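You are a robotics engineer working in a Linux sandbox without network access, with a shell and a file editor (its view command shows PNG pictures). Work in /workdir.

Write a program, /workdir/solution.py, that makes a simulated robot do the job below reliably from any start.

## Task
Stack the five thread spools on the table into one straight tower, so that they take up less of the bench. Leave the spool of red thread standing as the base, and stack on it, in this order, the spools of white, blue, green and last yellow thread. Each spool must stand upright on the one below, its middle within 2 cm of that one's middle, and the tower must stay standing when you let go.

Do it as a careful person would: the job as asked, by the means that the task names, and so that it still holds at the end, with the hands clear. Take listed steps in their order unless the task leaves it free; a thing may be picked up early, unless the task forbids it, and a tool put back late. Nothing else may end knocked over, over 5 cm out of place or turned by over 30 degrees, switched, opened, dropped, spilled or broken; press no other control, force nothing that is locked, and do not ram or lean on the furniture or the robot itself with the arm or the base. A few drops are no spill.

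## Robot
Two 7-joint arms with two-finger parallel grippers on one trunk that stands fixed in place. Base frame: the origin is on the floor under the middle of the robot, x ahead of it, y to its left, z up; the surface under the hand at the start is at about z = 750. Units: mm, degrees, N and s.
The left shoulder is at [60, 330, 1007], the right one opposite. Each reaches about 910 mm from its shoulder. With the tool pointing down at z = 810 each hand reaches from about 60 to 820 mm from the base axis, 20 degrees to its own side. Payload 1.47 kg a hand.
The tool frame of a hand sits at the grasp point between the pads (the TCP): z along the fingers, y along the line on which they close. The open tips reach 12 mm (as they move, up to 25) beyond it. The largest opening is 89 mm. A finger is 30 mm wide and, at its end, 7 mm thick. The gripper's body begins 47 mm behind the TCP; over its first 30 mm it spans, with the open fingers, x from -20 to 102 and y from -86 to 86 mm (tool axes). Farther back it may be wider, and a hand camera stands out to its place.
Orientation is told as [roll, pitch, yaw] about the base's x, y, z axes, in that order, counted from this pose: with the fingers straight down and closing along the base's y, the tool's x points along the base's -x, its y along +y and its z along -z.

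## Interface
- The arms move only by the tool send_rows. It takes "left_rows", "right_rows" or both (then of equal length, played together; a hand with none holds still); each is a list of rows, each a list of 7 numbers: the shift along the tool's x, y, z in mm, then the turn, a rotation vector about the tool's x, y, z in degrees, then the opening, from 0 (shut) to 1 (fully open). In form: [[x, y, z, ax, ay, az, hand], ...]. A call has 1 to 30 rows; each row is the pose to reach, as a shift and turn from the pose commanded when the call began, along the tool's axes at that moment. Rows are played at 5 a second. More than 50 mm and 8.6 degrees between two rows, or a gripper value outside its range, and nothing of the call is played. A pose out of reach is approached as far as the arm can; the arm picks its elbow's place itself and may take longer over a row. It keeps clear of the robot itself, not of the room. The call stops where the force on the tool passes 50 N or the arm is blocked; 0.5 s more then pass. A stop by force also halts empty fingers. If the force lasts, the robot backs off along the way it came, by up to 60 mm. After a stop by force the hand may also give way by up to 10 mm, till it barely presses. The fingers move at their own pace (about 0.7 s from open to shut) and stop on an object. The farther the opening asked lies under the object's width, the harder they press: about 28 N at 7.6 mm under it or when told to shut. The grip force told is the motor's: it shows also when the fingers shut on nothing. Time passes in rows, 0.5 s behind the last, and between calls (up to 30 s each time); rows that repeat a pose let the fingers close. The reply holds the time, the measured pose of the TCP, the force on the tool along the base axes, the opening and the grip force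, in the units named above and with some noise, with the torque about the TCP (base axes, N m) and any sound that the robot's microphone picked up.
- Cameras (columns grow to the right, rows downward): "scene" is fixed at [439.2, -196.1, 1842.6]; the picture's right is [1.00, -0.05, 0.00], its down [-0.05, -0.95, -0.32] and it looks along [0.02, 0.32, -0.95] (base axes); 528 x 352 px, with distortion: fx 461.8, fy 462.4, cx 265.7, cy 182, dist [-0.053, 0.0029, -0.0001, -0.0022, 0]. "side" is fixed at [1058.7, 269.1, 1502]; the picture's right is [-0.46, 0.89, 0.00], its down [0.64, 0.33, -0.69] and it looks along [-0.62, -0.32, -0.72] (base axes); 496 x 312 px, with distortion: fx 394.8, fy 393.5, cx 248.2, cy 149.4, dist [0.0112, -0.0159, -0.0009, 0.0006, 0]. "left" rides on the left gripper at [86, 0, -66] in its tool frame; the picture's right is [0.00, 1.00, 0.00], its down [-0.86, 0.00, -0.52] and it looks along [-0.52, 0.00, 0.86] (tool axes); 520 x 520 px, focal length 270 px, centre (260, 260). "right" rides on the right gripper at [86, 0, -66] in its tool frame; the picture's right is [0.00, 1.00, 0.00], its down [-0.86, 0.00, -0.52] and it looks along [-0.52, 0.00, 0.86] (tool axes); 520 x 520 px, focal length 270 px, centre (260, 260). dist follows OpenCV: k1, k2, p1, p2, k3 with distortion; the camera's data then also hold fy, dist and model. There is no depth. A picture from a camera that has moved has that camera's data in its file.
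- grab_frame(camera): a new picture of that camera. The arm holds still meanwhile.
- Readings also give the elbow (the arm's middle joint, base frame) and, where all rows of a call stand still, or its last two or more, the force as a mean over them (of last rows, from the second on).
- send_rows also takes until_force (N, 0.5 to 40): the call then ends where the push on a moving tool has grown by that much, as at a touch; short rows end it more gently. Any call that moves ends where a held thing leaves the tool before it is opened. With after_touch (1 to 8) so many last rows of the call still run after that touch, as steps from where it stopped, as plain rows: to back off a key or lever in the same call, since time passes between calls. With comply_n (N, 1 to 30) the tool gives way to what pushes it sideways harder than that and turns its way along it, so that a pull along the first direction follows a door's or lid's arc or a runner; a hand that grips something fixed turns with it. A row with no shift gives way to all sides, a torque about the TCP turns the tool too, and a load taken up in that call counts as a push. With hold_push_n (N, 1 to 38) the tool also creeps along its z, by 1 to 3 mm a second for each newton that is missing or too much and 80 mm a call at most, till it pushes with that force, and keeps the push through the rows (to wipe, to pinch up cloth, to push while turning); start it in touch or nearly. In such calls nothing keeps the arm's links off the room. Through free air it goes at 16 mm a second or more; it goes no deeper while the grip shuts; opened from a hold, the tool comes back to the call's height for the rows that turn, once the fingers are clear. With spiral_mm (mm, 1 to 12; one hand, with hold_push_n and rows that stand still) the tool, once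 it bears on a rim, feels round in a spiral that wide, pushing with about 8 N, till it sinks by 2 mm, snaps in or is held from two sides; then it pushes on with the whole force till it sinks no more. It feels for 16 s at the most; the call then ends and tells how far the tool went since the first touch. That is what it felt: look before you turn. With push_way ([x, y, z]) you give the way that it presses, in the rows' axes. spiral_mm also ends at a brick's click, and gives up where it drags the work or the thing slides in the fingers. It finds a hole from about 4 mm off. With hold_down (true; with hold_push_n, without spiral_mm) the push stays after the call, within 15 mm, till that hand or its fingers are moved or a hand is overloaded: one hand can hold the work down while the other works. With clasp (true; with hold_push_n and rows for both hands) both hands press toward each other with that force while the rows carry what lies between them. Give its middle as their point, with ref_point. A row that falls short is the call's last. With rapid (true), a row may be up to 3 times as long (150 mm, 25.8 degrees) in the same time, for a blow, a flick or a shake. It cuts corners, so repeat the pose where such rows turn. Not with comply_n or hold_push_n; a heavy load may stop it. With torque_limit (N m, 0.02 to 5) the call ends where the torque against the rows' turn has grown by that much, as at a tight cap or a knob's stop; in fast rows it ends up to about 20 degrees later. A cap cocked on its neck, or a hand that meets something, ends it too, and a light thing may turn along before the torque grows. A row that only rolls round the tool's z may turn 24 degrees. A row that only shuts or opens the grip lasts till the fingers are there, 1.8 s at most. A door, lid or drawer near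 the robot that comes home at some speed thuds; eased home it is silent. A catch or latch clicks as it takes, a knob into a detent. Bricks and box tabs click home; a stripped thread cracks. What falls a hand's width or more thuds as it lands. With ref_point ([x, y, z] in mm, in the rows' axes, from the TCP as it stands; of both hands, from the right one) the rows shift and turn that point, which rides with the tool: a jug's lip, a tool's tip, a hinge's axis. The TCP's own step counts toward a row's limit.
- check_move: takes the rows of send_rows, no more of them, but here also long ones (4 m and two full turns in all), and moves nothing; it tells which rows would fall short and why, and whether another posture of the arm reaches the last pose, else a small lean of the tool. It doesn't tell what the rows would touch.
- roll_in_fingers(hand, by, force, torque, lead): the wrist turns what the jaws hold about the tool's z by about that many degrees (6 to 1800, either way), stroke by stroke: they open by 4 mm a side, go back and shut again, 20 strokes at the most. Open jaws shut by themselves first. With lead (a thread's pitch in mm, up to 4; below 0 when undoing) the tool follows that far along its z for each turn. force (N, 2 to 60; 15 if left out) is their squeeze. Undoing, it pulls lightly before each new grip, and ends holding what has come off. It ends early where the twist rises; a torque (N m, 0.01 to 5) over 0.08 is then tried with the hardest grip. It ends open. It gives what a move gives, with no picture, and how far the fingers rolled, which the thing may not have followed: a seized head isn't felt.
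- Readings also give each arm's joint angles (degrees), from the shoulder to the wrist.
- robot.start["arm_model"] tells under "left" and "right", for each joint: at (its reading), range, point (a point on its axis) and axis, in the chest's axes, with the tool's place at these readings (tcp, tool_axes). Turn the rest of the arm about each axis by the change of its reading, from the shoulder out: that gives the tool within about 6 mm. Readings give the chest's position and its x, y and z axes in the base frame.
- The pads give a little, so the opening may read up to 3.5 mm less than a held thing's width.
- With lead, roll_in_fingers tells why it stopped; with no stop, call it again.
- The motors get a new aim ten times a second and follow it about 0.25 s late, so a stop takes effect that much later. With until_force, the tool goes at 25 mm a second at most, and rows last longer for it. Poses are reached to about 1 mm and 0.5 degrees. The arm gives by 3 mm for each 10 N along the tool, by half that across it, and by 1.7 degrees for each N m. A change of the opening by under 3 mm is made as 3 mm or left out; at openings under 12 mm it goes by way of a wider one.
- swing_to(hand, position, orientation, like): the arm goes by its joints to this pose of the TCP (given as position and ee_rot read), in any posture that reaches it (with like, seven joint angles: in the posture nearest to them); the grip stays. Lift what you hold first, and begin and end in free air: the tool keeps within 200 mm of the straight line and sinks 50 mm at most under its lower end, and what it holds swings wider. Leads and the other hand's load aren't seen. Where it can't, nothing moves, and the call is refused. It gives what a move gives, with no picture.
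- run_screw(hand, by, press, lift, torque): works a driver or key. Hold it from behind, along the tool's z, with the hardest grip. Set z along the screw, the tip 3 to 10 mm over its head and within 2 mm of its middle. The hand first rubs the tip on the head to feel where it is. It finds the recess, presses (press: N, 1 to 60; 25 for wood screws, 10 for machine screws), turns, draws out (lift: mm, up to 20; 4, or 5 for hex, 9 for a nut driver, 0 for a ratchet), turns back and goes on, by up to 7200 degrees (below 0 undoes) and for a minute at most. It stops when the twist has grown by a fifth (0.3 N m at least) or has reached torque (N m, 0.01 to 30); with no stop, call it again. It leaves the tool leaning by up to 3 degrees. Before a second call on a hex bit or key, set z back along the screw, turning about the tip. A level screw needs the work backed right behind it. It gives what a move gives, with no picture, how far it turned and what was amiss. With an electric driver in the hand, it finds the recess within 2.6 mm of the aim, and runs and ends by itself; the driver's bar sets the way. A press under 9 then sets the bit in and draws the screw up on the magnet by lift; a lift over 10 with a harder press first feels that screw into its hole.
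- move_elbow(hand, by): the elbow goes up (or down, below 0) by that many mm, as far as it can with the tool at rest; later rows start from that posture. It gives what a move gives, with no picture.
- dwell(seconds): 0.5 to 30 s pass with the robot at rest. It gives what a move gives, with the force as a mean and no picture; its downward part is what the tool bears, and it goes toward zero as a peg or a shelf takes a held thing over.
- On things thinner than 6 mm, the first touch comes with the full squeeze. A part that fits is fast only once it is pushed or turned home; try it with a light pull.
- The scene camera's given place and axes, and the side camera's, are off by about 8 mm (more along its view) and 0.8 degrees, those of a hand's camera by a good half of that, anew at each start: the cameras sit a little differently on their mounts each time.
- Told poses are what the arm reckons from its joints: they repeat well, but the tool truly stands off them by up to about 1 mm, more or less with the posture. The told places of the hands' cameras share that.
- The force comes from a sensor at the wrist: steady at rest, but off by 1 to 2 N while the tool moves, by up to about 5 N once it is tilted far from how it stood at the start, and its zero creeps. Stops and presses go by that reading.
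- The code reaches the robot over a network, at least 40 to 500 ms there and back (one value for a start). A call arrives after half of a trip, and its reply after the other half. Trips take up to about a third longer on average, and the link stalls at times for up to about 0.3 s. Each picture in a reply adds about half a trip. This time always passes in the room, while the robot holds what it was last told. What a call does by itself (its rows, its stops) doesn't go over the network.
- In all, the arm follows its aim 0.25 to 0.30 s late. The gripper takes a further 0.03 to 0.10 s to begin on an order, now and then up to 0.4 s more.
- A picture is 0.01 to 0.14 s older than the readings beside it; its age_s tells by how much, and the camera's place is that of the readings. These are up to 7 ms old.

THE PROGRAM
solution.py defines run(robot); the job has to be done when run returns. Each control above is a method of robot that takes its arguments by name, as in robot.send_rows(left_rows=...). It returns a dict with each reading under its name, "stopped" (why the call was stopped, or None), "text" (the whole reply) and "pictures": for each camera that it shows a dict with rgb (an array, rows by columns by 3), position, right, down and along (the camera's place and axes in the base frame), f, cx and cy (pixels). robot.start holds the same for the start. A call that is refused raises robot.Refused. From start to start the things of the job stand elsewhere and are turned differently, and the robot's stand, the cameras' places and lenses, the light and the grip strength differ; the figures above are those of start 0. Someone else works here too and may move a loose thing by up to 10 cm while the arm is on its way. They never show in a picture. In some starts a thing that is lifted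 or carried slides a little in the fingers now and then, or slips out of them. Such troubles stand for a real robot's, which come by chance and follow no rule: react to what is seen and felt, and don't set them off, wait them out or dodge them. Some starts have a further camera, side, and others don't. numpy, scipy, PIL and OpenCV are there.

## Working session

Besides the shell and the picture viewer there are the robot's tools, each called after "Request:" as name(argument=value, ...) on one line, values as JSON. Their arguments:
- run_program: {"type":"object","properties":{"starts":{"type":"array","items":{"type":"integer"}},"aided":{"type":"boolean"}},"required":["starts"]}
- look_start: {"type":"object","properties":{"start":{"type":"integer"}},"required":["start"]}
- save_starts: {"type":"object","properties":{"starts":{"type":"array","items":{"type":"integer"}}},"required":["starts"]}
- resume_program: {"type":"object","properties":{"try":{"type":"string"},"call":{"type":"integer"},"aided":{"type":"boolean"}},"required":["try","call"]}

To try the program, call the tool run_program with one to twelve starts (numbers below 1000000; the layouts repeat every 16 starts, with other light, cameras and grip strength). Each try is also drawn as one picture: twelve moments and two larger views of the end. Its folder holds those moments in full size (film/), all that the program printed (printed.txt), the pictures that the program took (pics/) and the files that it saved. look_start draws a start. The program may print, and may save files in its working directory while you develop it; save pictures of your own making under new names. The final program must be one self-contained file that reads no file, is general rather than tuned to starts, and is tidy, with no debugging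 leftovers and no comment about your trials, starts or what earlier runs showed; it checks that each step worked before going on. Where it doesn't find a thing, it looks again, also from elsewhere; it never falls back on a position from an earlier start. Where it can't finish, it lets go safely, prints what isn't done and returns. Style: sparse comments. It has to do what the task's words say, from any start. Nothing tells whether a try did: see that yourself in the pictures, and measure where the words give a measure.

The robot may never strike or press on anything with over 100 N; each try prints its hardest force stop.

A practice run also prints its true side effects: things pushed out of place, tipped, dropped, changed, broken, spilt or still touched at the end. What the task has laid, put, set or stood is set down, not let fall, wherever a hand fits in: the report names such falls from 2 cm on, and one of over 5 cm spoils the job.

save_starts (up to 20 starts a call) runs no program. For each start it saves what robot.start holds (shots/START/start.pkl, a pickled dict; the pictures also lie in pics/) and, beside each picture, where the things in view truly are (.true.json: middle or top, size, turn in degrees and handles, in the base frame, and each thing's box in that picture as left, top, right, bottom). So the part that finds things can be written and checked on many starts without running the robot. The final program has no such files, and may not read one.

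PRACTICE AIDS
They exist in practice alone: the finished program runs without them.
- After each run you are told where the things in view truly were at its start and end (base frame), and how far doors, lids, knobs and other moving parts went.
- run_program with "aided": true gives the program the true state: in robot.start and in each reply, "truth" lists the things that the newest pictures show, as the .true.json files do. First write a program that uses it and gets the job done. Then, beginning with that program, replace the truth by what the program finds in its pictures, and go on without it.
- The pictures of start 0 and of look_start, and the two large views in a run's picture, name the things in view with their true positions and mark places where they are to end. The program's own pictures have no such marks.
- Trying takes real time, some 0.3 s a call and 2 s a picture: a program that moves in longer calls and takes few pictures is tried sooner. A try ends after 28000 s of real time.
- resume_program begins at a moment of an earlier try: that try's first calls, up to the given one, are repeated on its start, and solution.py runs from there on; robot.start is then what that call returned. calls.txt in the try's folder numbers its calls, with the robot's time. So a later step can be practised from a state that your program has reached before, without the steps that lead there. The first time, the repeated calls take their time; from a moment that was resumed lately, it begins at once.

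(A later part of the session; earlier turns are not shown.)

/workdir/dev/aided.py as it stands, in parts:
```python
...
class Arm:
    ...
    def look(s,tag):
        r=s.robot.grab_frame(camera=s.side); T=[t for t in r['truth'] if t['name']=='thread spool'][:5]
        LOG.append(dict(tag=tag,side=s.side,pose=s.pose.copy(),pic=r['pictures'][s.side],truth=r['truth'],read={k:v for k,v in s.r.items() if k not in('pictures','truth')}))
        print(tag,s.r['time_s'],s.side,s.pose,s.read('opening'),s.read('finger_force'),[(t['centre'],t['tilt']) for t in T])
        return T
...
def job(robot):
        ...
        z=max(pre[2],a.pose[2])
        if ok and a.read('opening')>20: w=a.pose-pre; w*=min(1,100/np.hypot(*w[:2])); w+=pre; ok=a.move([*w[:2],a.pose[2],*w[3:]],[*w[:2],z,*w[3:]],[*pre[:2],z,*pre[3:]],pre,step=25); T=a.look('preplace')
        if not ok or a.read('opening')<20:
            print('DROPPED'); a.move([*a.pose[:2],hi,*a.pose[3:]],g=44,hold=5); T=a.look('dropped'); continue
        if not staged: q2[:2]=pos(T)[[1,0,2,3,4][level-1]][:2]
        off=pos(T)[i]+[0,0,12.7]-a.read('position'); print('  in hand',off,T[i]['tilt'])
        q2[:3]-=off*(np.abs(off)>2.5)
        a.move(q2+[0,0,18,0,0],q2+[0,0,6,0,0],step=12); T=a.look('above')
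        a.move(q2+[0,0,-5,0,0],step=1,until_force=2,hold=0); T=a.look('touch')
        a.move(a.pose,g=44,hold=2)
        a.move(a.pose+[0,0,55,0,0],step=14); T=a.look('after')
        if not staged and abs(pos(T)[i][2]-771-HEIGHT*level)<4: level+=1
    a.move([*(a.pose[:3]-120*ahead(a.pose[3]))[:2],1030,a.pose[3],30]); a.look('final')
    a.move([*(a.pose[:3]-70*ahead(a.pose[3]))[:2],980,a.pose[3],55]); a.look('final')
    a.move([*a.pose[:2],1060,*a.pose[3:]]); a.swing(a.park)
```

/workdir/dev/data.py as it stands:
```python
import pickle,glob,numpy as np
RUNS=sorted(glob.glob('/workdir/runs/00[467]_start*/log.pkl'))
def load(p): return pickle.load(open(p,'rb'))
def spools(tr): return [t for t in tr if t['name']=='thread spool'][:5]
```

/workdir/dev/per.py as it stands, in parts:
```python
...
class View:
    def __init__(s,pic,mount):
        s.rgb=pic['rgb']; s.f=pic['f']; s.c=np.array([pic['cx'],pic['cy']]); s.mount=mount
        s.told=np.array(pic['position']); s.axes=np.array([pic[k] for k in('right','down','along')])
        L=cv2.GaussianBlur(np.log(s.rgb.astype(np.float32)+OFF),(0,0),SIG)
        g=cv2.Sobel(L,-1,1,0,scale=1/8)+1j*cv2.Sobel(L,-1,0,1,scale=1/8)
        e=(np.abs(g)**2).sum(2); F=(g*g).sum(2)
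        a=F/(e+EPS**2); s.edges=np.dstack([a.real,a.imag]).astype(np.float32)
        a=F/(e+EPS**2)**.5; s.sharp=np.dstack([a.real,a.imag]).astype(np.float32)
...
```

```bash
cd /workdir; cat > solution.py <<'E'
"""Stack five thread spools into one tower, guided by the hand cameras.

A pose is (x, y, z, heading, tilt): the fingers point down and lean by tilt
toward heading, with the camera on that side.
"""
from dataclasses import dataclass, field, replace
from functools import lru_cache
from itertools import product

import cv2
import numpy as np
from scipy import ndimage
from scipy.optimize import least_squares, linear_sum_assignment
from scipy.spatial.transform import Rotation

ORDER = ("red", "white", "blue", "green", "yellow")
HUES = np.array([(1.05, 0.15), (0.17, 0.13), (-0.15, -0.35), (-0.25, 0.65), (0.28, 1.1)])  # log R/G, log G/B
RADIUS, HEIGHT, RIM, THREAD, HOLE = 14.0, 43.0, 3.5, 12.3, 3.2
TABLE, CRUISE = 750.0, 1000.0
SIDES = {"left": 1, "right": -1}
FULL_OPENING = 89.0
LIFT, HOVER, SAG = 55.0, 32.0, 27.0  # SAG: how far a spool can slide and still be held
FOUND, KEPT = 0.55, 0.45  # outline match for a new spool and for an expected one
UP = np.array([0.0, 0.0, 1.0])
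FLIP = np.diag([-1.0, 1.0, -1.0])

# Poses of the left hand; the right hand mirrors them.
PARK = (380, 360, 1070, 0, 15)
SURVEYS = (
    ((520, 170, 1060, 0, 30), (560, 200, 1010, -70, 20), (640, 40, 1040, -10, 35),
     (580, -20, 1000, 45, 45), (630, 110, 1000, -20, 0)),
    ((480, 380, 1040, -10, 35), (700, 160, 1000, -30, 45), (480, 40, 1000, 20, 20)),
    ((620, 330, 1030, -50, 10), (560, 120, 1000, -90, 40), (680, -30, 1010, -40, 50)),
)


class Setback(Exception):
    """A step did not work out, so the table has to be looked at afresh."""


class Stuck(Exception):
    """The job cannot be carried further."""


# Geometry

def unit(v):
    return v / (np.linalg.norm(v) + 1e-9)


def apart(a, b):
    return float(np.hypot(*(a[:2] - b[:2])))


def ahead(heading):
    return np.array([np.cos(np.radians(heading)), np.sin(np.radians(heading)), 0.0])


def bearing(v):
    return float(np.degrees(np.arctan2(v[1], v[0])))


def turned(v, about, degrees):
    return Rotation.from_rotvec(about * degrees, degrees=True).apply(v)


def orient(pose):
    return Rotation.from_euler("ZY", [pose[3], -pose[4]], degrees=True).as_matrix() * [1, -1, -1]


def placed(points, pose):
    return pose[:3] + points @ orient(pose).T


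def shifted(pose, shift):
    return pose + np.r_[shift, 0, 0]


def at_height(pose, z):
    return shifted(pose, (z - pose[2]) * UP)


def mirrored(pose, side):
    return np.array(pose, float) * [1, SIDES[side], 1, SIDES[side], 1]


def interpolate(start, goals, step, turn=8):
    path = []
    for goal in goals:
        change = goal - start
        count = int(np.ceil(max(np.linalg.norm(change[:3]) / step, np.hypot(*change[3:]) / turn)))
        path += [start + change * (i + 1) / count for i in range(count)]
        start = goal
    return path


def disc(reach, step):
    ticks = step * np.arange(-(reach // step), reach // step + 1)
    points = np.array(list(product(ticks, ticks, [0])), float)
    return points[np.linalg.norm(points, axis=1) <= reach]


# The arm and hand

def shoulder(side):
    return np.array([60.0, 330.0 * SIDES[side], 1007.0])


def outward(side, point):
    return bearing(point[:3] - shoulder(side))


def wrist(side, pose):
    along = orient(pose)[:, 2]
    flange = pose[:3] - 247 * along
    back = shoulder(side) - flange
    return flange + 76 * unit(back - along * (back @ along))


def spare_reach(side, pose):
    return 641 - np.linalg.norm(wrist(side, pose) - shoulder(side))


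def within_reach(side, pose):
    for _ in range(60):
        if spare_reach(side, pose) >= 0:
            break
        pose = shifted(pose, -5 * ahead(outward(side, pose)))
    return pose


def climb(side, pose, z):
    return [within_reach(side, at_height(pose, h)) for h in np.linspace(pose[2], max(z, pose[2]), 5)[1:]]


def finger_boxes(opening):
    parts = ((8, (14, 24)), (14, (-17, 14)), (32, (-34, -17)), (50, (-75, -34)))
    return [((-15, 15), (s * opening / 2, s * (opening / 2 + thick)), z) for thick, z in parts for s in (1, -1)]


@lru_cache
def hand_surface(opening):
    body = [((-28, 28), (-55, 55), (-100, -44)), ((-38, 38), (-54, 54), (-180, -100)),
            ((-40, 40), (-40, 40), (-290, -180)), ((-58, -30), (-16, 16), (-120, -82)),
            ((38, 74), (-6, 6), (-125, -90)), ((74, 112), (-16, 16), (-102, -65))]
    points = []
    for box in finger_boxes(opening) + body:
        step = 7 if box[2][0] > -20 else 13
        ticks = [np.linspace(a, b, int(np.ceil(abs(b - a) / step)) + 1) for a, b in box]
        cells = np.array(list(product(*ticks)))
        points.append(cells[(cells[:, :, None] == np.array(box)).any(axis=(1, 2))])
    return np.vstack(points)


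# Spools and how they look

@dataclass(eq=False)
class Spool:
    centre: np.ndarray
    axis: np.ndarray = field(default_factory=UP.copy)
    hues: list = field(default_factory=list)
    sightings: list = field(default_factory=list)

    @property
    def standing(self):
        return abs(self.axis[2]) > 0.7

    @property
    def rise(self):
        return UP * (HEIGHT / 2 if self.standing else RADIUS)

    @property
    def top(self):
        return self.centre + self.rise

    @property
    def level(self):
        return int((self.centre[2] - TABLE) // HEIGHT)

    def frame(self, eye):
        """Axes with z toward the end nearer to the eye and x toward the eye, and the eye in them."""
        sight = eye - self.centre + 1e-3
        z = self.axis * np.sign(sight @ self.axis)
        x = unit(sight - (sight @ z) * z)
        axes = np.array([x, np.cross(z, x), z])
        return axes, axes @ sight

    def rims(self):
        axes, _ = self.frame(np.zeros(3))
        rings = [ring(RADIUS, z, 12)[0] for z in (HEIGHT / 2, -HEIGHT / 2)]
        return self.centre + np.vstack(rings) @ axes

    def distance(self, points):
        offset = points - self.centre
        along = offset @ self.axis
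        across = np.linalg.norm(offset - along[:, None] * self.axis, axis=1)
        return np.hypot(np.maximum(np.abs(along) - HEIGHT / 2, 0), np.maximum(across - RADIUS, 0))

    def outline(self, eye):
        """Points on the edges that the eye sees, and the directions of those edges."""
        axes, eye = self.frame(eye)
        end = HEIGHT / 2
        if eye[2] - end > 0.2 * eye[0]:
            parts, arcs = [ring(RADIUS, end, 48), ring(HOLE, end, 16)], []
        else:
            parts, arcs = [], [(RADIUS, end, 48)]
        arcs += [(RADIUS, -end, 36), (THREAD, RIM - end, 24)]
        if eye[0] > 0.5 * eye[2]:
            arcs.append((RADIUS, end - RIM, 36))
        for radius, z, count in arcs:
            edge = ring(radius, z, count)
            parts.append(edge[:, edge[0, :, 0] * eye[0] > radius ** 2])
        if eye[0] > THREAD:
            x = THREAD ** 2 / eye[0]
            y = np.sqrt(THREAD ** 2 - x ** 2)
            heights = np.linspace(6 - end, end - 6, int(14 * unit(eye)[0]) + 1)
            sides = np.array(list(product([x], [y, -y], heights)))
            parts.append(np.array([sides, 0 * sides + UP]))
        edges = np.concatenate(parts, axis=1)
        points, tangents = edges[:, past_flange(edges[0], eye)] @ axes
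        return self.centre + points, tangents


def ring(radius, z, count):
    angle = (np.arange(count) + 0.5) * 2 * np.pi / count
    cos, sin, one = np.cos(angle), np.sin(angle), np.ones(count)
    return np.array([np.c_[radius * cos, radius * sin, z * one], np.c_[-sin, cos, 0 * one]])


def past_flange(points, eye):
    """Which points of a spool, in its own axes, are not hidden by its nearer flange."""
    if eye[2] <= HEIGHT / 2:
        return np.ones(len(points), bool)
    share = (HEIGHT / 2 - RIM - points[:, 2]) / (eye[2] - points[:, 2])
    crossing = points + share[:, None] * (eye - points)
    return (share < 1e-6) | (np.hypot(crossing[:, 0], crossing[:, 1]) > RADIUS + 0.5)


def chroma(rgb):
    log = np.log(np.asarray(rgb, np.float32) + 8)
    return log[..., :2] - log[..., 1:]


class View:
    """One picture of a hand camera. The mount holds that camera's estimated shift and turn."""

    def __init__(self, picture, mount, hand):
        self.rgb, self.mount = picture["rgb"], mount
        self.focal, self.middle = picture["f"], np.array([picture["cx"], picture["cy"]])
        self.told_eye = np.array(picture["position"])
        self.told_axes = np.array([picture[name] for name in ("right", "down", "along")])

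        # Edge directions as doubled angles, so that neither contrast nor its sign matters.
        log = cv2.GaussianBlur(np.log(self.rgb.astype(np.float32) + 10), (0, 0), 0.8)
        slope = cv2.Sobel(log, -1, 1, 0, scale=1 / 8) + 1j * cv2.Sobel(log, -1, 0, 1, scale=1 / 8)
        edges = (slope ** 2).sum(2) / ((np.abs(slope) ** 2).sum(2) + 0.06 ** 2)
        self.edges = np.dstack([edges.real, edges.imag]).astype(np.float32)

        smooth = cv2.blur(self.rgb, (3, 3))
        red, yellow = np.moveaxis(chroma(smooth), 2, 0)
        wood = (red > np.maximum(0.4, 0.27 + 0.6 * yellow)) | ((red > 0.68) & (smooth[..., 0] > 80))
        self.bare = cv2.morphologyEx(cv2.medianBlur(wood.astype(np.uint8), 5), cv2.MORPH_OPEN, np.ones((5, 5)))
        self.bare[int(0.92 * len(self.bare)):] = 0
        self.bare[self.cover(hand)] = 0

    @property
    def eye(self):
        return self.told_eye + self.mount[:3] @ self.told_axes

    @property
    def axes(self):
        return Rotation.from_rotvec(self.mount[3:], degrees=True).as_matrix() @ self.told_axes

    def project(self, points):
        seen = (points - self.eye) @ self.axes.T
        return (seen[..., :2] / np.maximum(seen[..., 2:], 1) * self.focal + self.middle).astype(np.float32)

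    def locate(self, pixel, z):
        ray = np.r_[(pixel - self.middle) / self.focal, 1] @ self.axes
        return self.eye + ray * (z - self.eye[2]) / ray[2]

    def shows(self, point):
        pixel = self.project(point)
        return bool((pixel > 0).all() and (pixel < self.rgb.shape[1::-1]).all())

    def sample(self, image, points):
        return cv2.remap(image, self.project(points), None, cv2.INTER_LINEAR)

    def cover(self, bodies):
        mask = np.zeros(self.rgb.shape[:2], np.uint8)
        for corners in bodies:
            cv2.fillConvexPoly(mask, cv2.convexHull(self.project(corners).astype(np.int32)), 1)
        return cv2.dilate(mask, np.ones((9, 9))) > 0

    def match(self, spool, shifts):
        """The best agreement (up to 1) of the picture's edges with the shifted spool, and that spool."""
        points, tangents = spool.outline(self.eye)
        run = self.project(points + 0.5 * tangents) - self.project(points)
        angle = 2 * np.arctan2(run[:, 1], run[:, 0])
        edges = self.sample(self.edges, points + shifts[:, None])
        scores = -(edges[..., 0] @ np.cos(angle) + edges[..., 1] @ np.sin(angle)) / len(points)
        return float(scores.max()), Spool(spool.centre + shifts[scores.argmax()], spool.axis)

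    def fit(self, spool, reach, swing=0, plane=np.eye(3)):
        """Slide a spool in a plane, and swing it about that plane's normal, till it suits the picture."""
        first = spool.axis
        for reach, step, swing, turn in ((reach, 1, swing, 5), (3, 0.5, min(swing, 4), 2), (0.75, 0.25, 0, 1)):
            shifts = disc(reach, step) @ plane
            trials = [self.match(Spool(spool.centre, turned(spool.axis, plane[2], angle)), shifts)
                      for angle in np.arange(-swing, swing + 1, turn)]
            score, spool = max(trials, key=lambda t: t[0] - 0.1 * np.linalg.norm(t[1].axis - first))
        return score, spool

    def scan(self, places, axes):
        """Spools with one of these axes within 30 mm of these places, best first."""
        shifts, found = disc(30, 2 if len(axes) == 1 else 3), []
        for place in filter(self.shows, places):
            if not self.sample(self.bare, place + shifts[None]).all():
                score, spool = max((self.match(Spool(place, axis), shifts) for axis in axes), key=lambda t: t[0])
                if score > 0.35:
                    found.append(self.fit(spool, 3, 0 if spool.standing else 10))
        return [spool for score, spool in sorted(found, key=lambda t: -t[0]) if score > FOUND]

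    def hue(self, spool):
        """The thread's colour, and a weight that grows with how much of it shows."""
        axes, eye = spool.frame(self.eye)
        points = np.vstack([ring(THREAD, z, 24)[0] for z in np.linspace(-14, 14, 9)])
        points = points[(points[:, 0] > 0.7 * THREAD) & past_flange(points + 3 * UP, eye)]
        if len(points) < 12 or unit(eye)[0] < 0.3:
            return np.zeros(2), 0.0
        colour = np.median(self.sample(self.rgb, spool.centre + points[None] @ axes)[0], axis=0)
        return chroma(colour), min(unit(eye)[0] - 0.3, 0.35) ** 2


# What is known of the table

class Bench:
    CELL, TALL = 5.0, 220.0
    CORNER = np.array([200.0, -600.0, TABLE])
    CELLS = CORNER + CELL * np.moveaxis(np.mgrid[:190, :240, :1], 0, -1)[:, :, 0]

    def __init__(self):
        self.mounts = {side: np.zeros(6) for side in SIDES}
        self.landmarks = []
        self.spools = {}
        self.space = self.elbow_room = None

    def others(self, *these):
        return [spool for spool in self.spools.values() if spool not in these]

    def tower(self):
        """The spools that already stand as asked, from the base up."""
        tower = []
        for spool in map(self.spools.get, ORDER):
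            if not spool or not spool.standing or spool.level != len(tower):
                break
            if tower and (apart(spool.centre, tower[-1].centre) > 6 or apart(spool.centre, tower[0].centre) > 9):
                break
            tower.append(spool)
        return tower

    def exposed(self):
        return [spool for spool in self.others()
                if not any(s.level > spool.level and apart(s.centre, spool.centre) < 20 for s in self.others())]

    def cruise(self):
        return max([CRUISE] + [spool.top[2] + 95 for spool in self.others()])

    def sight(self, spool, view, reach, least=KEPT):
        """Look for a spool near where it should be; returns it as this view has it."""
        if not view.shows(spool.top):
            return None
        score, seen = view.fit(spool, reach, 0 if spool.standing else 10)
        if score < least:
            return None
        spool.sightings.append((view, view.project(seen.top)))
        spool.hues.append(view.hue(seen))
        return seen

    def gone(self, spool, view, others):
        """Whether the view shows bare table where the spool should be."""
        bare = view.bare * ~view.cover([other.rims() for other in others])
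        return view.sample(bare, spool.top + disc(9, 3)[None]).mean() > 0.8

    def adjust(self, spools):
        """Fit the cameras' mounts and the spools' places to all sightings so far."""
        self.landmarks += [spool for spool in spools if spool.sightings and spool not in self.landmarks]
        if not self.landmarks:
            return
        index, views, pixels = zip(*[(i, *s) for i, spool in enumerate(self.landmarks) for s in spool.sightings])
        hand = [int(view.mount is self.mounts["right"]) for view in views]
        eyes, axes, focal, middle = (np.array([getattr(view, name) for view in views])
                                     for name in ("told_eye", "told_axes", "focal", "middle"))
        tops = np.array([spool.top for spool in self.landmarks])

        def errors(values):
            mounts = values[:12].reshape(2, 6)
            points = np.c_[values[12:].reshape(-1, 2), tops[:, 2]][list(index)]
            seen = np.einsum("nij,nj->ni", axes, points - eyes) - mounts[hand, :3]
            seen = Rotation.from_rotvec(mounts[hand, 3:], degrees=True).apply(seen)
            miss = seen[:, :2] / seen[:, 2:] * focal[:, None] + middle - pixels
            return np.r_[(miss / np.hypot(0.5, 0.4 * focal / seen[:, 2])[:, None]).ravel(),
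                         (mounts / [4, 4, 7, 0.4, 0.4, 0.4]).ravel()]

        start = np.r_[self.mounts["left"], self.mounts["right"], tops[:, :2].ravel()]
        values = least_squares(errors, start, loss="soft_l1", f_scale=1.5, ftol=1e-5).x
        self.mounts["left"][:], self.mounts["right"][:] = values[:12].reshape(2, 6)
        for spool, place in zip(self.landmarks, values[12:].reshape(-1, 2)):
            spool.centre = np.r_[place, spool.centre[2]]

    def observe(self, view, target, reach=8):
        """Take in a new view; returns the target's middle if it is seen."""
        seen = {spool: self.sight(spool, view, reach if spool is target else 6, KEPT if spool is target else FOUND)
                for spool in self.exposed()}
        self.adjust(self.others())
        if not seen.get(target):
            return None
        target.axis = seen[target].axis
        return view.locate(target.sightings[-1][1], target.top[2]) - target.rise

    def discover(self, views, places, axes, known):
        """New spools that several views agree on."""
        found = []
        for view in views:
            for spool in view.scan(places, axes):
                if all(apart(spool.centre, other.centre) > 22 for other in known + found):
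                    seen = [self.sight(spool, other, 18, FOUND) for other in views]
                    if len(spool.sightings) >= 3:
                        spool.centre = np.median([s.centre for s in seen if s], axis=0)
                        found.append(spool)
        self.adjust(found)

        def still_there(spool):
            later = views[views.index(spool.sightings[-1][0]) + 1:]
            return not any(self.gone(spool, view, known + [s for s in found if s is not spool]) for view in later)

        return list(filter(still_there, found))

    def rediscover_pile(self, views):
        """What is left of the tower, with anything that has come to stand on it."""
        pile = self.tower()
        for level in range(min(len(pile), len(ORDER) - 1), 0, -1):
            places = np.r_[pile[0].centre[:2], TABLE + HEIGHT * (level + 0.5)] + disc(120, 40)
            for top in self.discover(views, places, [UP], []):
                if level < len(pile):
                    top.hues += pile[level].hues
                move = (top.centre - pile[min(level, len(pile) - 1)].centre) * [1, 1, 0]
                move *= np.linalg.norm(move) > RADIUS
                return [Spool(spool.centre + move, hues=spool.hues) for spool in pile[:level]] + [top]
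        return []

    def name(self, spools):
        """Give each colour to the spool that suits it best; returns whether all five are beyond doubt."""
        hues = [np.average([hue for hue, _ in s.hues], 0, [weight + 1e-6 for _, weight in s.hues]) for s in spools]
        misfit = np.linalg.norm(np.reshape(hues, (-1, 1, 2)) - HUES, axis=2)
        rows, colours = linear_sum_assignment(misfit ** 2)
        self.spools = {ORDER[colour]: spools[row] for row, colour in zip(rows, colours)}
        return len(rows) == len(ORDER) and (misfit[rows].argmin(axis=1) == colours).all()

    def read(self, views, before):
        """Work out from a survey where the spools are; returns whether it leaves no doubt."""
        self.spools = before
        spools = self.rediscover_pile(views)
        places = np.array(list(product(range(400, 1001, 40), range(-480, 481, 40), [TABLE])))
        for axes in ([UP], [ahead(angle) for angle in range(0, 180, 15)]):
            if len(spools) < len(ORDER):
                spools += self.discover(views, places + Spool(UP, axes[0]).rise, axes, spools)
        return self.name(spools)

    def map_obstacles(self, views):
        """Carve out the space through which at least two views see the table, or a spool."""
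        lowest = []
        for view in views:
            bare = view.bare | view.cover([spool.rims() for spool in self.others()])
            height = np.full(self.CELLS.shape[:2], self.TALL)
            for z in np.arange(self.TALL, -1, -self.CELL):
                height[view.sample(bare, self.CELLS + z * UP) > 0] = z
            lowest.append(height)
        height = ndimage.grey_opening(np.sort(lowest, axis=0)[1], size=2)

        patches, _ = ndimage.label(ndimage.binary_opening(height == 0, iterations=2))
        cells = np.argwhere(patches == np.bincount(patches[patches > 0], minlength=1).argmax())
        top = cv2.fillConvexPoly(np.zeros(height.shape, np.uint8), cv2.convexHull(cells[:, ::-1].astype(np.int32)), 1)
        near_side = np.arange(len(height))[:, None] < cells[:, 0].mean()
        self.elbow_room = self.CELL * ndimage.distance_transform_edt((height == 0) & (top > 0))
        height[near_side & (ndimage.distance_transform_edt(top) < 5)] = 0
        solid = np.arange(0, self.TALL + 60, self.CELL) < height[:, :, None]
        self.space = self.CELL * (ndimage.distance_transform_edt(~solid) - 0.5)

    def room(self, points, spools):
        """How far each point is from the mapped obstacles and from these spools."""
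        cells = (points - self.CORNER).T / self.CELL
        mapped = ndimage.map_coordinates(self.space, cells, order=1, mode="nearest")
        return np.min([mapped] + [spool.distance(points) for spool in spools], axis=0)

    def clearance(self, side, pose, opening, spools):
        joint = wrist(side, pose)
        forearm = joint + np.linspace(0, 0.5, 8)[:, None] * (shoulder(side) + 150 * UP - joint)
        return min(self.room(placed(hand_surface(opening), pose), spools).min(), self.room(forearm, spools).min() - 65)

    def free_spots(self, spool):
        """A few clear places on the table, between the two arms, to set a spool down on."""
        merit = np.minimum(self.elbow_room, 90)
        for other in self.others(spool):
            gap = np.linalg.norm((self.CELLS - other.centre)[..., :2], axis=2)
            merit = np.minimum(merit, gap - (60 if other in self.tower() else 10))
        merit = np.where(merit > 35, merit, -np.inf) - 0.2 * np.linalg.norm(self.CELLS - [640, 0, TABLE], axis=2)
        spots = []
        while len(spots) < 3 and np.isfinite(merit.max()):
            spots.append(self.CELLS[np.unravel_index(merit.argmax(), merit.shape)])
            merit[np.linalg.norm(self.CELLS - spots[-1], axis=2) < 70] = -np.inf
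        return spots


# Planning

@dataclass
class Grip:
    """A spool in the tool's axes, the opening that frees it, and the tilt at which it is set down."""
    centre: np.ndarray
    axis: np.ndarray
    opening: float
    tilt: float

    def spool(self, pose):
        return Spool(placed(self.centre, pose), orient(pose) @ self.axis)

    def pose(self, foot, heading):
        pose = np.r_[0, 0, 0, heading, self.tilt]
        spool = self.spool(pose)
        return shifted(pose, foot + spool.rise - spool.centre)


@dataclass
class Move:
    merit: float
    side: str
    spool: Spool
    grasp: np.ndarray
    grip: Grip
    foot: np.ndarray = None
    support: Spool = None


def tip_depth(tilt):
    return 24 * np.cos(np.radians(tilt)) + 15 * abs(np.sin(np.radians(tilt)))


def grasps(side, spool):
    """Ways to take a spool, as (cost, pose, opening, tilt at which to set it down)."""
    out = outward(side, spool.centre)
    if spool.standing:
        for tilt, turn in product((0, 10, 20, 30, 40, 48), range(-120, 121, 15)):
            yield 0.25 * tilt, np.r_[spool.centre + 12.5 * UP, out + turn, tilt], 44, tilt
        return
    for quarter in range(4):
        heading = out + (bearing(spool.axis) + 90 * quarter - out + 180) % 360 - 180
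        if abs(heading - out) > 150:
            continue
        for tilt in (0, 20, 40):  # only to carry it to where there is room
            point = np.r_[spool.centre[:2], TABLE + 3 + tip_depth(tilt)]
            yield 14 + 0.1 * tilt, np.r_[point, heading, tilt], 56 if quarter % 2 else 40, tilt
        for tilt in () if quarter % 2 else (-30, 60):  # by the end that a quarter turn brings to the top
            end = -np.sign(tilt)
            point = np.r_[spool.centre[:2], TABLE + 3 + tip_depth(tilt)] + 18 * end * ahead(heading)
            yield 0, np.r_[point, heading, tilt], 40, tilt + 90 * end


class Planner:
    def __init__(self, bench):
        self.bench = bench
        self.troubles = []

    def rate(self, side, pose, opening, spools):
        if min(spare_reach(side, pose), spare_reach(side, shifted(pose, LIFT * UP))) < 0:
            return -np.inf
        room = self.bench.clearance(side, pose, opening, spools)
        if room < 2:
            return -np.inf
        tried = sum(s == side and apart(p, pose) < 25 and np.hypot(*(p - pose)[3:]) < 25 for s, p in self.troubles)
        return min(room, 20) + min(room, 10) - 0.04 * abs(pose[3] - outward(side, pose)) - 12 * tried

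    def picks(self, spool, others):
        picks = []
        for side in SIDES:
            for cost, pose, opening, tilt in grasps(side, spool):
                merit = self.rate(side, pose, opening, others)
                if merit > -np.inf:
                    axes = orient(pose)
                    grip = Grip((spool.centre - pose[:3]) @ axes, spool.axis @ axes, opening, tilt)
                    picks.append(Move(merit - cost, side, spool, pose, grip))
        return ranked(picks)

    def release(self, side, grip, foot, others):
        """The merit and pose of the best way to set a held spool down."""
        others = [spool for spool in others if apart(spool.centre, foot) > RADIUS]
        poses = [grip.pose(foot, outward(side, foot) + turn) for turn in range(-120, 121, 15)]
        return max(((self.rate(side, pose, grip.opening, others), pose) for pose in poses), key=lambda t: t[0])

    def moves(self, spool, others, feet, support=None):
        moves, releases = [], {}
        for pick, foot in product(self.picks(spool, others), feet):
            key = pick.side, pick.grip.tilt, pick.grip.opening, tuple(foot)
            if key not in releases:
                releases[key] = self.release(pick.side, pick.grip, foot, others)[0]
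            if releases[key] > -np.inf:
                merit = pick.merit - (30 - releases[key])
                moves.append(replace(pick, merit=merit, foot=foot, support=support))
        return ranked(moves)

    def aside(self, spool):
        return self.moves(spool, self.bench.others(spool), self.bench.free_spots(spool))

    def next_moves(self):
        """Ways to take the next step, best first."""
        bench = self.bench
        tower = bench.tower()
        wanted = bench.spools.get(ORDER[len(tower)])
        if not wanted:
            raise Stuck(f"the {ORDER[len(tower)]} spool is nowhere to be seen")
        loose = [spool for spool in bench.exposed() if spool not in tower and spool is not wanted]
        for spool in loose:
            if spool.level > 0:
                return self.aside(spool)

        options = []
        if tower and wanted.standing:
            top, others = tower[-1], bench.others(wanted)
            for spool in loose:  # clear away now what a taller tower would hem in
                if apart(spool.centre, top.centre) < 150:
                    later = best(self.picks(spool, bench.others(spool, wanted) + [Spool(top.centre + HEIGHT * UP)]))
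                    moves = self.aside(spool) if later < 16 else []
                    if best(moves) > later + 4:
                        return moves
            options = self.moves(wanted, others, [top.top], top)
            if best(options) < 18:
                moves = self.aside(wanted)
                if moves:
                    then = best(self.moves(Spool(moves[0].foot + wanted.rise), others, [top.top]))
                    options += [replace(move, merit=min(move.merit, then) - 8) for move in moves if then > -np.inf]
        else:
            options = self.aside(wanted)
        if best(options) < 4:
            for spool in loose:
                if apart(spool.centre, wanted.centre) < 75:
                    options += [replace(move, merit=move.merit - 15) for move in self.aside(spool)]
        return ranked(options)

    def route(self, side, start, end, grip, others):
        """The lowest clear way to carry a spool; it rises to the end's height only near the end."""
        def margin(path):
            margins = [0]
            for pose in interpolate(path[0], path[1:], 20, 15):
                rims = grip.spool(pose).rims()
                load = np.vstack([rims, rims - SAG / 2 * UP, rims - SAG * UP])
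                margins += [spare_reach(side, pose) + 5, load[:, 2].min() - TABLE - 4,
                            self.bench.room(load, others).min() - 7,
                            self.bench.clearance(side, pose, 28, others) - 15]
            return min(margins)

        routes = []
        for z, stand_off in product(np.arange(start[2] + 40, self.bench.cruise() + 40, 20), (110, 180)):
            near = end + (start - end) * min(1, stand_off / (apart(start, end) + 1e-6))
            high = max(z, end[2])
            corners = [at_height(start, z), at_height(near, z), at_height(near, high), at_height(end, high)]
            path = [within_reach(side, pose) for pose in corners] + [end]
            routes.append((margin(path), path))
            if routes[-1][0] >= 0:
                break
        shortfall, path = max(routes, key=lambda t: t[0], default=(-np.inf, None))
        return path if shortfall > -10 else None

    def delivery(self, side, start, grip, foot, support, others):
        """The way from start to a pose that shows the place, and the pose of release; None if there is none."""
        merit, release = self.release(side, grip, foot, others)
        hover = shifted(release, HOVER * UP - (36 if support else 0) * ahead(release[3]))
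        path = merit > -np.inf and self.route(side, start, hover, grip, others)
        return (path, release) if path else None


def ranked(moves):
    return sorted(moves, key=lambda move: -move.merit)


def best(moves):
    return max((move.merit for move in moves), default=-np.inf)


# Acting

class Arm:
    def __init__(self, robot, side, mount):
        self.robot, self.side, self.mount = robot, side, mount
        self.reply = robot.start
        self.opening = FULL_OPENING
        self.grip = self.load = None
        self.parked = False
        self.pose = np.zeros(5)
        self.sync()

    def reading(self, name):
        return np.array(self.reply[f"{self.side}_{name}"])

    def sync(self):
        axes = Rotation.from_euler("xyz", self.reading("ee_rot"), degrees=True).as_matrix() @ FLIP
        heading = self.pose[3] + (bearing(axes[:, 1]) + 270 - self.pose[3]) % 360 - 180
        self.pose = np.r_[self.reading("position"), heading, np.degrees(np.arctan2(axes[2, 0], -axes[2, 2]))]

    def rows(self, path):
        axes = orient(self.pose)
        rows = [np.r_[(pose - self.pose)[:3] @ axes, Rotation.from_matrix(axes.T @ orient(pose)).as_rotvec(degrees=True),
                      self.opening / FULL_OPENING].tolist() for pose in path]
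        return {f"{self.side}_rows": rows}

    def holds(self):
        return 20 < self.reading("opening") < self.grip.opening - 5

    def swing(self, pose):
        """Go through free air into the posture that leaves the joints most room; returns whether it went."""
        sign, out = SIDES[self.side], outward(self.side, pose)
        angles = Rotation.from_matrix(orient(pose) @ FLIP).as_euler("xyz", degrees=True)
        like = np.array([-sign * out, 20, 0, 100, 0, 60 - pose[4], sign * (pose[3] - out)])
        try:
            self.reply = self.robot.swing_to(hand=self.side, position=pose[:3].tolist(),
                                             orientation=angles.tolist(), like=like.tolist())
        except self.robot.Refused:
            return False
        self.pose, self.parked = pose, False
        if self.reply["stopped"] or np.linalg.norm(self.reading("position") - pose[:3]) > 5:
            self.sync()
            return False
        return True

    def can_follow(self, goals):
        path = interpolate(self.pose, goals, 250, 45)
        return f"{self.side} hand would fall short" not in self.robot.check_move(**self.rows(path))

    def move(self, *goals, step=30, feel=None):
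        """Go through these poses; with feel (N), returns whether a touch ended the move."""
        path = interpolate(self.pose, goals, step) + [goals[-1]]
        for first in range(0, len(path), 30):
            part = path[first:first + 30]
            self.reply = self.robot.send_rows(**self.rows(part), **({"until_force": feel} if feel else {}))
            self.pose, stopped = part[-1], self.reply["stopped"]
            short = first + 30 >= len(path) and np.linalg.norm(self.reading("position") - self.pose[:3]) > 4
            if stopped or short:
                self.sync()
            if self.grip and not self.holds():
                self.grip = self.load = None
                raise Setback("the spool slipped out of the fingers")
            if stopped and feel:
                return True
            if stopped or short:
                raise Setback(f"the {self.side} arm did not get where it was sent")
        return False

    def set_fingers(self, opening):
        self.opening = opening
        self.reply = self.robot.send_rows(**self.rows([self.pose] * 3))

    def look(self):
        picture = self.robot.grab_frame(camera=self.side)["pictures"][self.side]
        boxes = finger_boxes(float(self.reading("opening")))
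        return View(picture, self.mount, [placed(np.array(list(product(*box))), self.pose) for box in boxes])


class Job:
    def __init__(self, robot):
        self.bench = Bench()
        self.planner = Planner(self.bench)
        self.arms = {side: Arm(robot, side, self.bench.mounts[side]) for side in SIDES}

    def rise(self, arm):
        if arm.pose[2] < self.bench.cruise() - 5:
            arm.move(*climb(arm.side, arm.pose, self.bench.cruise()))

    def park(self, arm):
        if not arm.parked:
            self.rise(arm)
            arm.parked = arm.swing(mirrored(PARK, arm.side))

    def take_turn(self, side):
        for arm in self.arms.values():
            if arm.side != side:
                self.park(arm)
        self.rise(self.arms[side])
        return self.arms[side]

    def survey(self):
        views, before, z = [], self.bench.spools, self.bench.cruise()
        for poses in SURVEYS:
            for side in sorted(SIDES, key=lambda side: self.arms[side].parked):
                arm = self.take_turn(side)
                if arm.opening != FULL_OPENING:
                    arm.set_fingers(FULL_OPENING)
                for pose in poses:
                    if arm.swing(within_reach(side, at_height(mirrored(pose, side), max(pose[2], z)))):
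                        views.append(arm.look())
            if self.bench.read(views, before):
                break
        if len(views) < 3:
            raise Stuck("the hands cannot get a view of the table")
        self.bench.map_obstacles(views)

    def approach(self, moves):
        """Bring a hand over the spool of the first move that the arm can carry out."""
        for move in moves[:40]:
            side, others = move.side, self.bench.others(move.spool)
            way_up = climb(side, move.grasp, self.bench.cruise())
            if min(self.bench.clearance(side, pose, move.grip.opening, others) for pose in way_up) < 5:
                continue
            delivery = self.planner.delivery(side, move.grasp, move.grip, move.foot, move.support, others)
            if not delivery:
                continue
            arm, (path, release) = self.take_turn(side), delivery
            if arm.swing(way_up[-1]) and arm.can_follow([move.grasp, *path, release, shifted(release, LIFT * UP)]):
                return move
            self.planner.troubles.append((side, move.grasp))
        raise Stuck("the next spool cannot be reached without risk")

    def pick(self, move):
        bench, arm, spool = self.bench, self.arms[move.side], move.spool
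        names = dict(bench.spools)
        arm.set_fingers(move.grip.opening)
        view = arm.look()
        bench.observe(view, spool)
        if any(bench.gone(s, view, bench.others(s)) for s in bench.exposed()):
            raise Setback("a spool is no longer where it was")

        above = shifted(move.grasp, LIFT * UP)
        arm.move(*climb(arm.side, above, bench.cruise())[::-1], above)
        centre = bench.observe(arm.look(), spool)
        bench.name(bench.others())
        if centre is None or bench.spools != names:
            raise Setback("the spool is not the one expected under the hand")
        grasp = move.grasp.copy()
        if not spool.standing:
            grasp[3] += (bearing(spool.axis) - grasp[3] + 45) % 90 - 45
        grasp[:3] = centre - orient(grasp) @ move.grip.centre
        arm.move(shifted(grasp, LIFT * UP))
        if arm.move(grasp, step=5, feel=5) and arm.pose[2] > grasp[2] + 3:
            raise Setback("the fingers met something on the way down")
        score, seen = arm.look().fit(Spool(centre, spool.axis), 6)
        if score < KEPT or apart(seen.centre, centre) > 5:
            raise Setback("the spool is not between the fingers")

        arm.set_fingers(0)
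        arm.grip, arm.load = move.grip, spool
        if not arm.holds():
            arm.grip = arm.load = None
            arm.set_fingers(move.grip.opening)
            raise Setback("the fingers did not close on the spool")

    def measure_grip(self, arm, view):
        """Update where the spool sits in the fingers; returns whether it could be seen there."""
        axes, held = orient(arm.pose), arm.grip.spool(arm.pose)
        plane = axes.T[[2, 0, 1]]
        score, seen = view.fit(held, 4, 10, plane)
        if score < 0.7:
            score, seen = max((score, seen), view.fit(Spool(held.centre - 10 * UP, held.axis), 26, 40, plane),
                              key=lambda t: t[0])
        if score < KEPT:
            return False
        swung = np.degrees(np.arcsin(np.cross(held.axis, seen.axis) @ axes[:, 1]))
        arm.grip = replace(arm.grip, centre=(seen.centre - arm.pose[:3]) @ axes, axis=seen.axis @ axes,
                           tilt=arm.grip.tilt - swung)
        return True

    def put(self, arm, foot, support=None):
        bench, spool = self.bench, arm.load
        others = bench.others(spool)
        delivery = self.planner.delivery(arm.side, arm.pose, arm.grip, foot, support, others)
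        if not delivery:
            raise Setback("there is no clear way to carry the spool")
        path, release = delivery
        arm.move(*path, step=25)
        view = arm.look()
        self.measure_grip(arm, view)
        if support:
            centre = bench.observe(view, support)
            if centre is None:
                raise Setback("the top of the tower is not where it was")
            lean = (bench.tower() or [support])[0].centre - centre
            foot = centre + support.rise + np.clip(lean / 2, -1.5, 1.5) * [1, 1, 0]

        self.lower(arm, foot, release[3], [s for s in others if apart(s.centre, foot) > RADIUS])
        grip, arm.grip, arm.load = arm.grip, None, None
        left = grip.spool(arm.pose)
        left = Spool(foot + left.rise, UP if left.standing else unit(left.axis * [1, 1, 0]), spool.hues)
        bench.spools = {name: left if s is spool else s for name, s in bench.spools.items()}
        arm.set_fingers(grip.opening)
        arm.move(within_reach(arm.side, shifted(arm.pose, LIFT * UP)), step=14)
        if bench.observe(arm.look(), left, 12) is None:
            raise Setback("the spool did not stay where it was put")

    def lower(self, arm, foot, heading, others):
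        """Bring the held spool down on its place by touch, allowing for any slide in the fingers."""
        def aim():
            pose = arm.grip.pose(foot, heading)
            if spare_reach(arm.side, pose) < -6 or self.bench.clearance(arm.side, pose, arm.grip.opening, others) < 1:
                raise Setback("the spool sits badly in the fingers")
            return pose

        arm.move(shifted(aim(), HOVER * UP), step=12)
        for _ in range(4):
            self.measure_grip(arm, arm.look())
            goal = aim()
            arm.move(at_height(goal, max(arm.pose[2], goal[2] + 8)), step=8)
            touched = (arm.move(shifted(goal, 5 * UP), step=3, feel=2.5)
                       or arm.move(shifted(goal, -5 * UP), step=1, feel=2))
            self.measure_grip(arm, arm.look())
            miss = aim() - arm.pose
            if touched and np.hypot(*miss[:2]) < 3.5 and abs(miss[2]) < 3.5 and abs(miss[4]) < 7:
                return
            arm.move(shifted(arm.pose, 10 * UP), step=5)
        raise Setback("the spool did not come to rest on its place")

    def let_go(self, arm):
        """Set a spool that is still held down on the table."""
        for spot in self.bench.free_spots(arm.load):
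            try:
                return self.put(arm, spot)
            except Setback:
                if not arm.grip:
                    return
        arm.move(at_height(arm.pose, TABLE + 20), step=3, feel=2.5)
        opening, arm.grip, arm.load = arm.grip.opening, None, None
        arm.set_fingers(opening)

    def step(self):
        """Carry one spool, or check the finished tower; returns whether the job is done."""
        tower = self.bench.tower()
        if len(tower) == len(ORDER):
            arm = next(arm for arm in self.arms.values() if not arm.parked)
            self.rise(arm)
            if self.bench.observe(arm.look(), tower[-1]) is None and len(tower[-1].sightings) < 3:
                raise Setback("the finished tower could not be confirmed")
            return len(self.bench.tower()) == len(ORDER)
        move = self.approach(self.planner.next_moves())
        self.pick(move)
        self.put(self.arms[move.side], move.foot, move.support)
        return False

    def stack(self):
        known = False
        for _ in range(24):
            try:
                if not known:
                    self.survey()
                    known = True
                if self.step():
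                    return
            except Setback as setback:
                print(f"Looking again: {setback}.")
                known = False
                for arm in self.arms.values():
                    self.planner.troubles.append((arm.side, arm.pose))
                    if arm.grip:
                        self.let_go(arm)
        raise Stuck("too many steps went wrong")

    def finish(self):
        for arm in self.arms.values():
            for action in (self.let_go, self.park) if arm.grip else (self.park,):
                try:
                    action(arm)
                except (Setback, arm.robot.Refused) as trouble:
                    print(f"While clearing the {arm.side} hand: {trouble}.")


def run(robot):
    job = Job(robot)
    try:
        job.stack()
        print("The tower stands: " + ", ".join(ORDER) + ".")
    except (Stuck, Setback, robot.Refused) as reason:
        print(f"Not done, because {reason}. Not stacked: " + ", ".join(ORDER[len(job.bench.tower()):]) + ".")
    finally:
        job.finish()
E
cat > dev/o1.py <<'E'
import sys,time; sys.path[:0]=['/workdir/dev','/workdir']
from data import *; from solution import *
np.set_printoptions(precision=1,suppress=True,linewidth=200)
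def mk(b,l,op=None):
    op=float(l['read'][l['side']+'_opening'])
    return View(l['pic'],b.mounts[l['side']],[placed(np.array(list(product(*x))),l['pose']) for x in finger_boxes(op)])
TO={'white':0,'red':1,'blue':2,'green':3,'yellow':4}
if __name__=='__main__':
  seen=set()
  for p in RUNS:
    k=int(p.split('start')[1].split('/')[0])
    if k in seen or (len(sys.argv)>1 and str(k) not in sys.argv[1:]): continue
    seen.add(k)
    L=load(p)['log']; b=Bench(); V=[mk(b,l) for l in L if l['tag']=='survey']; T=spools(L[0]['truth'])
    t0=time.time(); ok=b.read(V,{}); t1=time.time(); b.map_obstacles(V); t2=time.time()
    print(k,ok,f'{t1-t0:.1f} {t2-t1:.1f}',[(n,len(s.sightings),round(apart(s.centre,np.array(T[TO[n]]['centre'])),1)) for n,s in b.spools.items()])
    P=Planner(b)
    for step in range(10):
        if len(b.tower())==5: break
        t0=time.time(); M=P.next_moves()
        if not M: print('   NO MOVES'); break
        for i,m in enumerate(M[:40]):
            d=P.delivery(m.side,m.grasp,m.grip,m.foot,m.support,b.others(m.spool))
            if d: break
        n=[n for n,s in b.spools.items() if s is m.spool][0]
        print(f'   {n:6} {m.side:5} #{i} merit {m.merit:.0f}',m.grasp,'->',d[1],'carry',round(d[0][0][2]),'' if m.support else 'ASIDE',f'{time.time()-t0:.1f}s')
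        b.spools[n]=Spool(m.foot+m.spool.rise,hues=m.spool.hues)
E
time python3 dev/o1.py
```

```text
0 True 5.3 0.5 [('red', 7, 1.7), ('blue', 4, 1.5), ('green', 5, 1.5), ('yellow', 7, 1.9), ('white', 8, 2.0)]
   white  left  #0 merit 30 [637.  -45.9 784.  -33.1   0. ] -> [607.3  78.7 827.  -24.7   0. ] carry 864  0.3s
   blue   left  #0 merit 30 [474.6 262.6 784.   -9.2   0. ] -> [607.3  78.7 870.  -24.7   0. ] carry 824  0.2s
   green  left  #0 merit 30 [636.5 245.9 784.   -8.3   0. ] -> [607.3  78.7 913.  -24.7   0. ] carry 824  0.2s
   yellow left  #0 merit 21 [ 677.1   88.8  784.  -126.3   20. ] -> [607.3  78.7 956.  -24.7  20. ] carry 1004  0.3s
1 True 5.5 0.5 [('red', 6, 0.6), ('blue', 8, 0.3), ('white', 8, 0.2), ('green', 7, 0.2), ('yellow', 7, 0.3)]
   white  left  #0 merit 30 [619.2 -19.  784.  -32.    0. ] -> [580.6  97.  827.  -24.1   0. ] carry 864  0.2s
   blue   right #0 merit 30 [681.3 -35.9 784.   25.3   0. ] -> [580.6  97.  870.   39.4   0. ] carry 824  0.2s
   green  left  #0 merit 22 [805.8  49.1 784.  -20.6  30. ] -> [580.6  97.  913.  -24.1  30. ] carry 964  0.2s
   yellow right #0 merit 28 [ 751.9 -117.7  784.    17.1   10. ] -> [580.6  97.  956.   39.4  10. ] carry 824  0.1s
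2 True 4.8 0.5 [('blue', 7, 1.0), ('green', 6, 1.2), ('yellow', 6, 0.9), ('red', 7, 0.8), ('white', 7, 1.7)]
   white  left  #0 merit 27 [707.9  37.2 784.  -39.3  10. ] -> [ 610.2 -122.1  827.   -39.4   10. ] carry 824  0.2s
   yellow right #0 merit 26 [ 667.1 -139.8  784.   -12.6    0. ] -> [620.  20. 784.  32.   0.] carry 864 ASIDE 0.3s
   blue   right #0 merit 28 [679.4  86.8 784.   33.9  10. ] -> [ 610.2 -122.1  870.    20.7   10. ] carry 904  0.3s
   green  left  #0 merit 28 [735.5 197.1 784.  -11.1  10. ] -> [ 610.2 -122.1  913.   -39.4   10. ] carry 824  0.2s
   yellow right #0 merit 30 [620.  20. 784.  32.   0.] -> [ 610.2 -122.1  956.    20.7    0. ] carry 1004  0.3s
3 True 5.3 0.5 [('green', 8, 0.3), ('blue', 7, 0.6), ('yellow', 7, 0.4), ('red', 7, 1.1), ('white', 6, 0.5)]
   white  left  #0 merit 20 [ 661.9 -169.5  784.   -54.7   30. ] -> [744.1 -20.3 827.   17.9  30. ] carry 824  0.2s
   blue   right #0 merit 24 [462.2 108.4 784.   62.5  20. ] -> [744.1 -20.3 870.    9.4  20. ] carry 824  0.3s
   green  right #0 merit 24 [568.  -54.7 784.   13.5  20. ] -> [744.1 -20.3 913.    9.4  20. ] carry 824  0.2s
   yellow right #0 merit 23 [ 627.1 -100.6  784.   -23.    20. ] -> [744.1 -20.3 956.    9.4  20. ] carry 824  0.1s
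4 True 5.2 0.5 [('blue', 8, 0.3), ('green', 7, 1.5), ('yellow', 7, 0.3), ('red', 5, 1.9), ('white', 7, 0.9)]
   white  right #0 merit 10 [879.6 -83.2 784.   16.8  48. ] -> [585.   30.  784.   34.4  48. ] carry 864 ASIDE 0.4s
   white  left  #0 merit 19 [585.   30.  784.  -29.7  30. ] -> [806.1 226.1 827.   22.1  30. ] carry 824  0.3s
   green  left  #0 merit 14 [794.5 172.1 784.   47.9  20. ] -> [585.   30.  784.  -29.7  20. ] carry 824 ASIDE 0.2s
   blue   left  #0 merit 21 [669.7 -22.9 784.  -30.1  30. ] -> [806.1 226.1 870.   22.1  30. ] carry 824  0.1s
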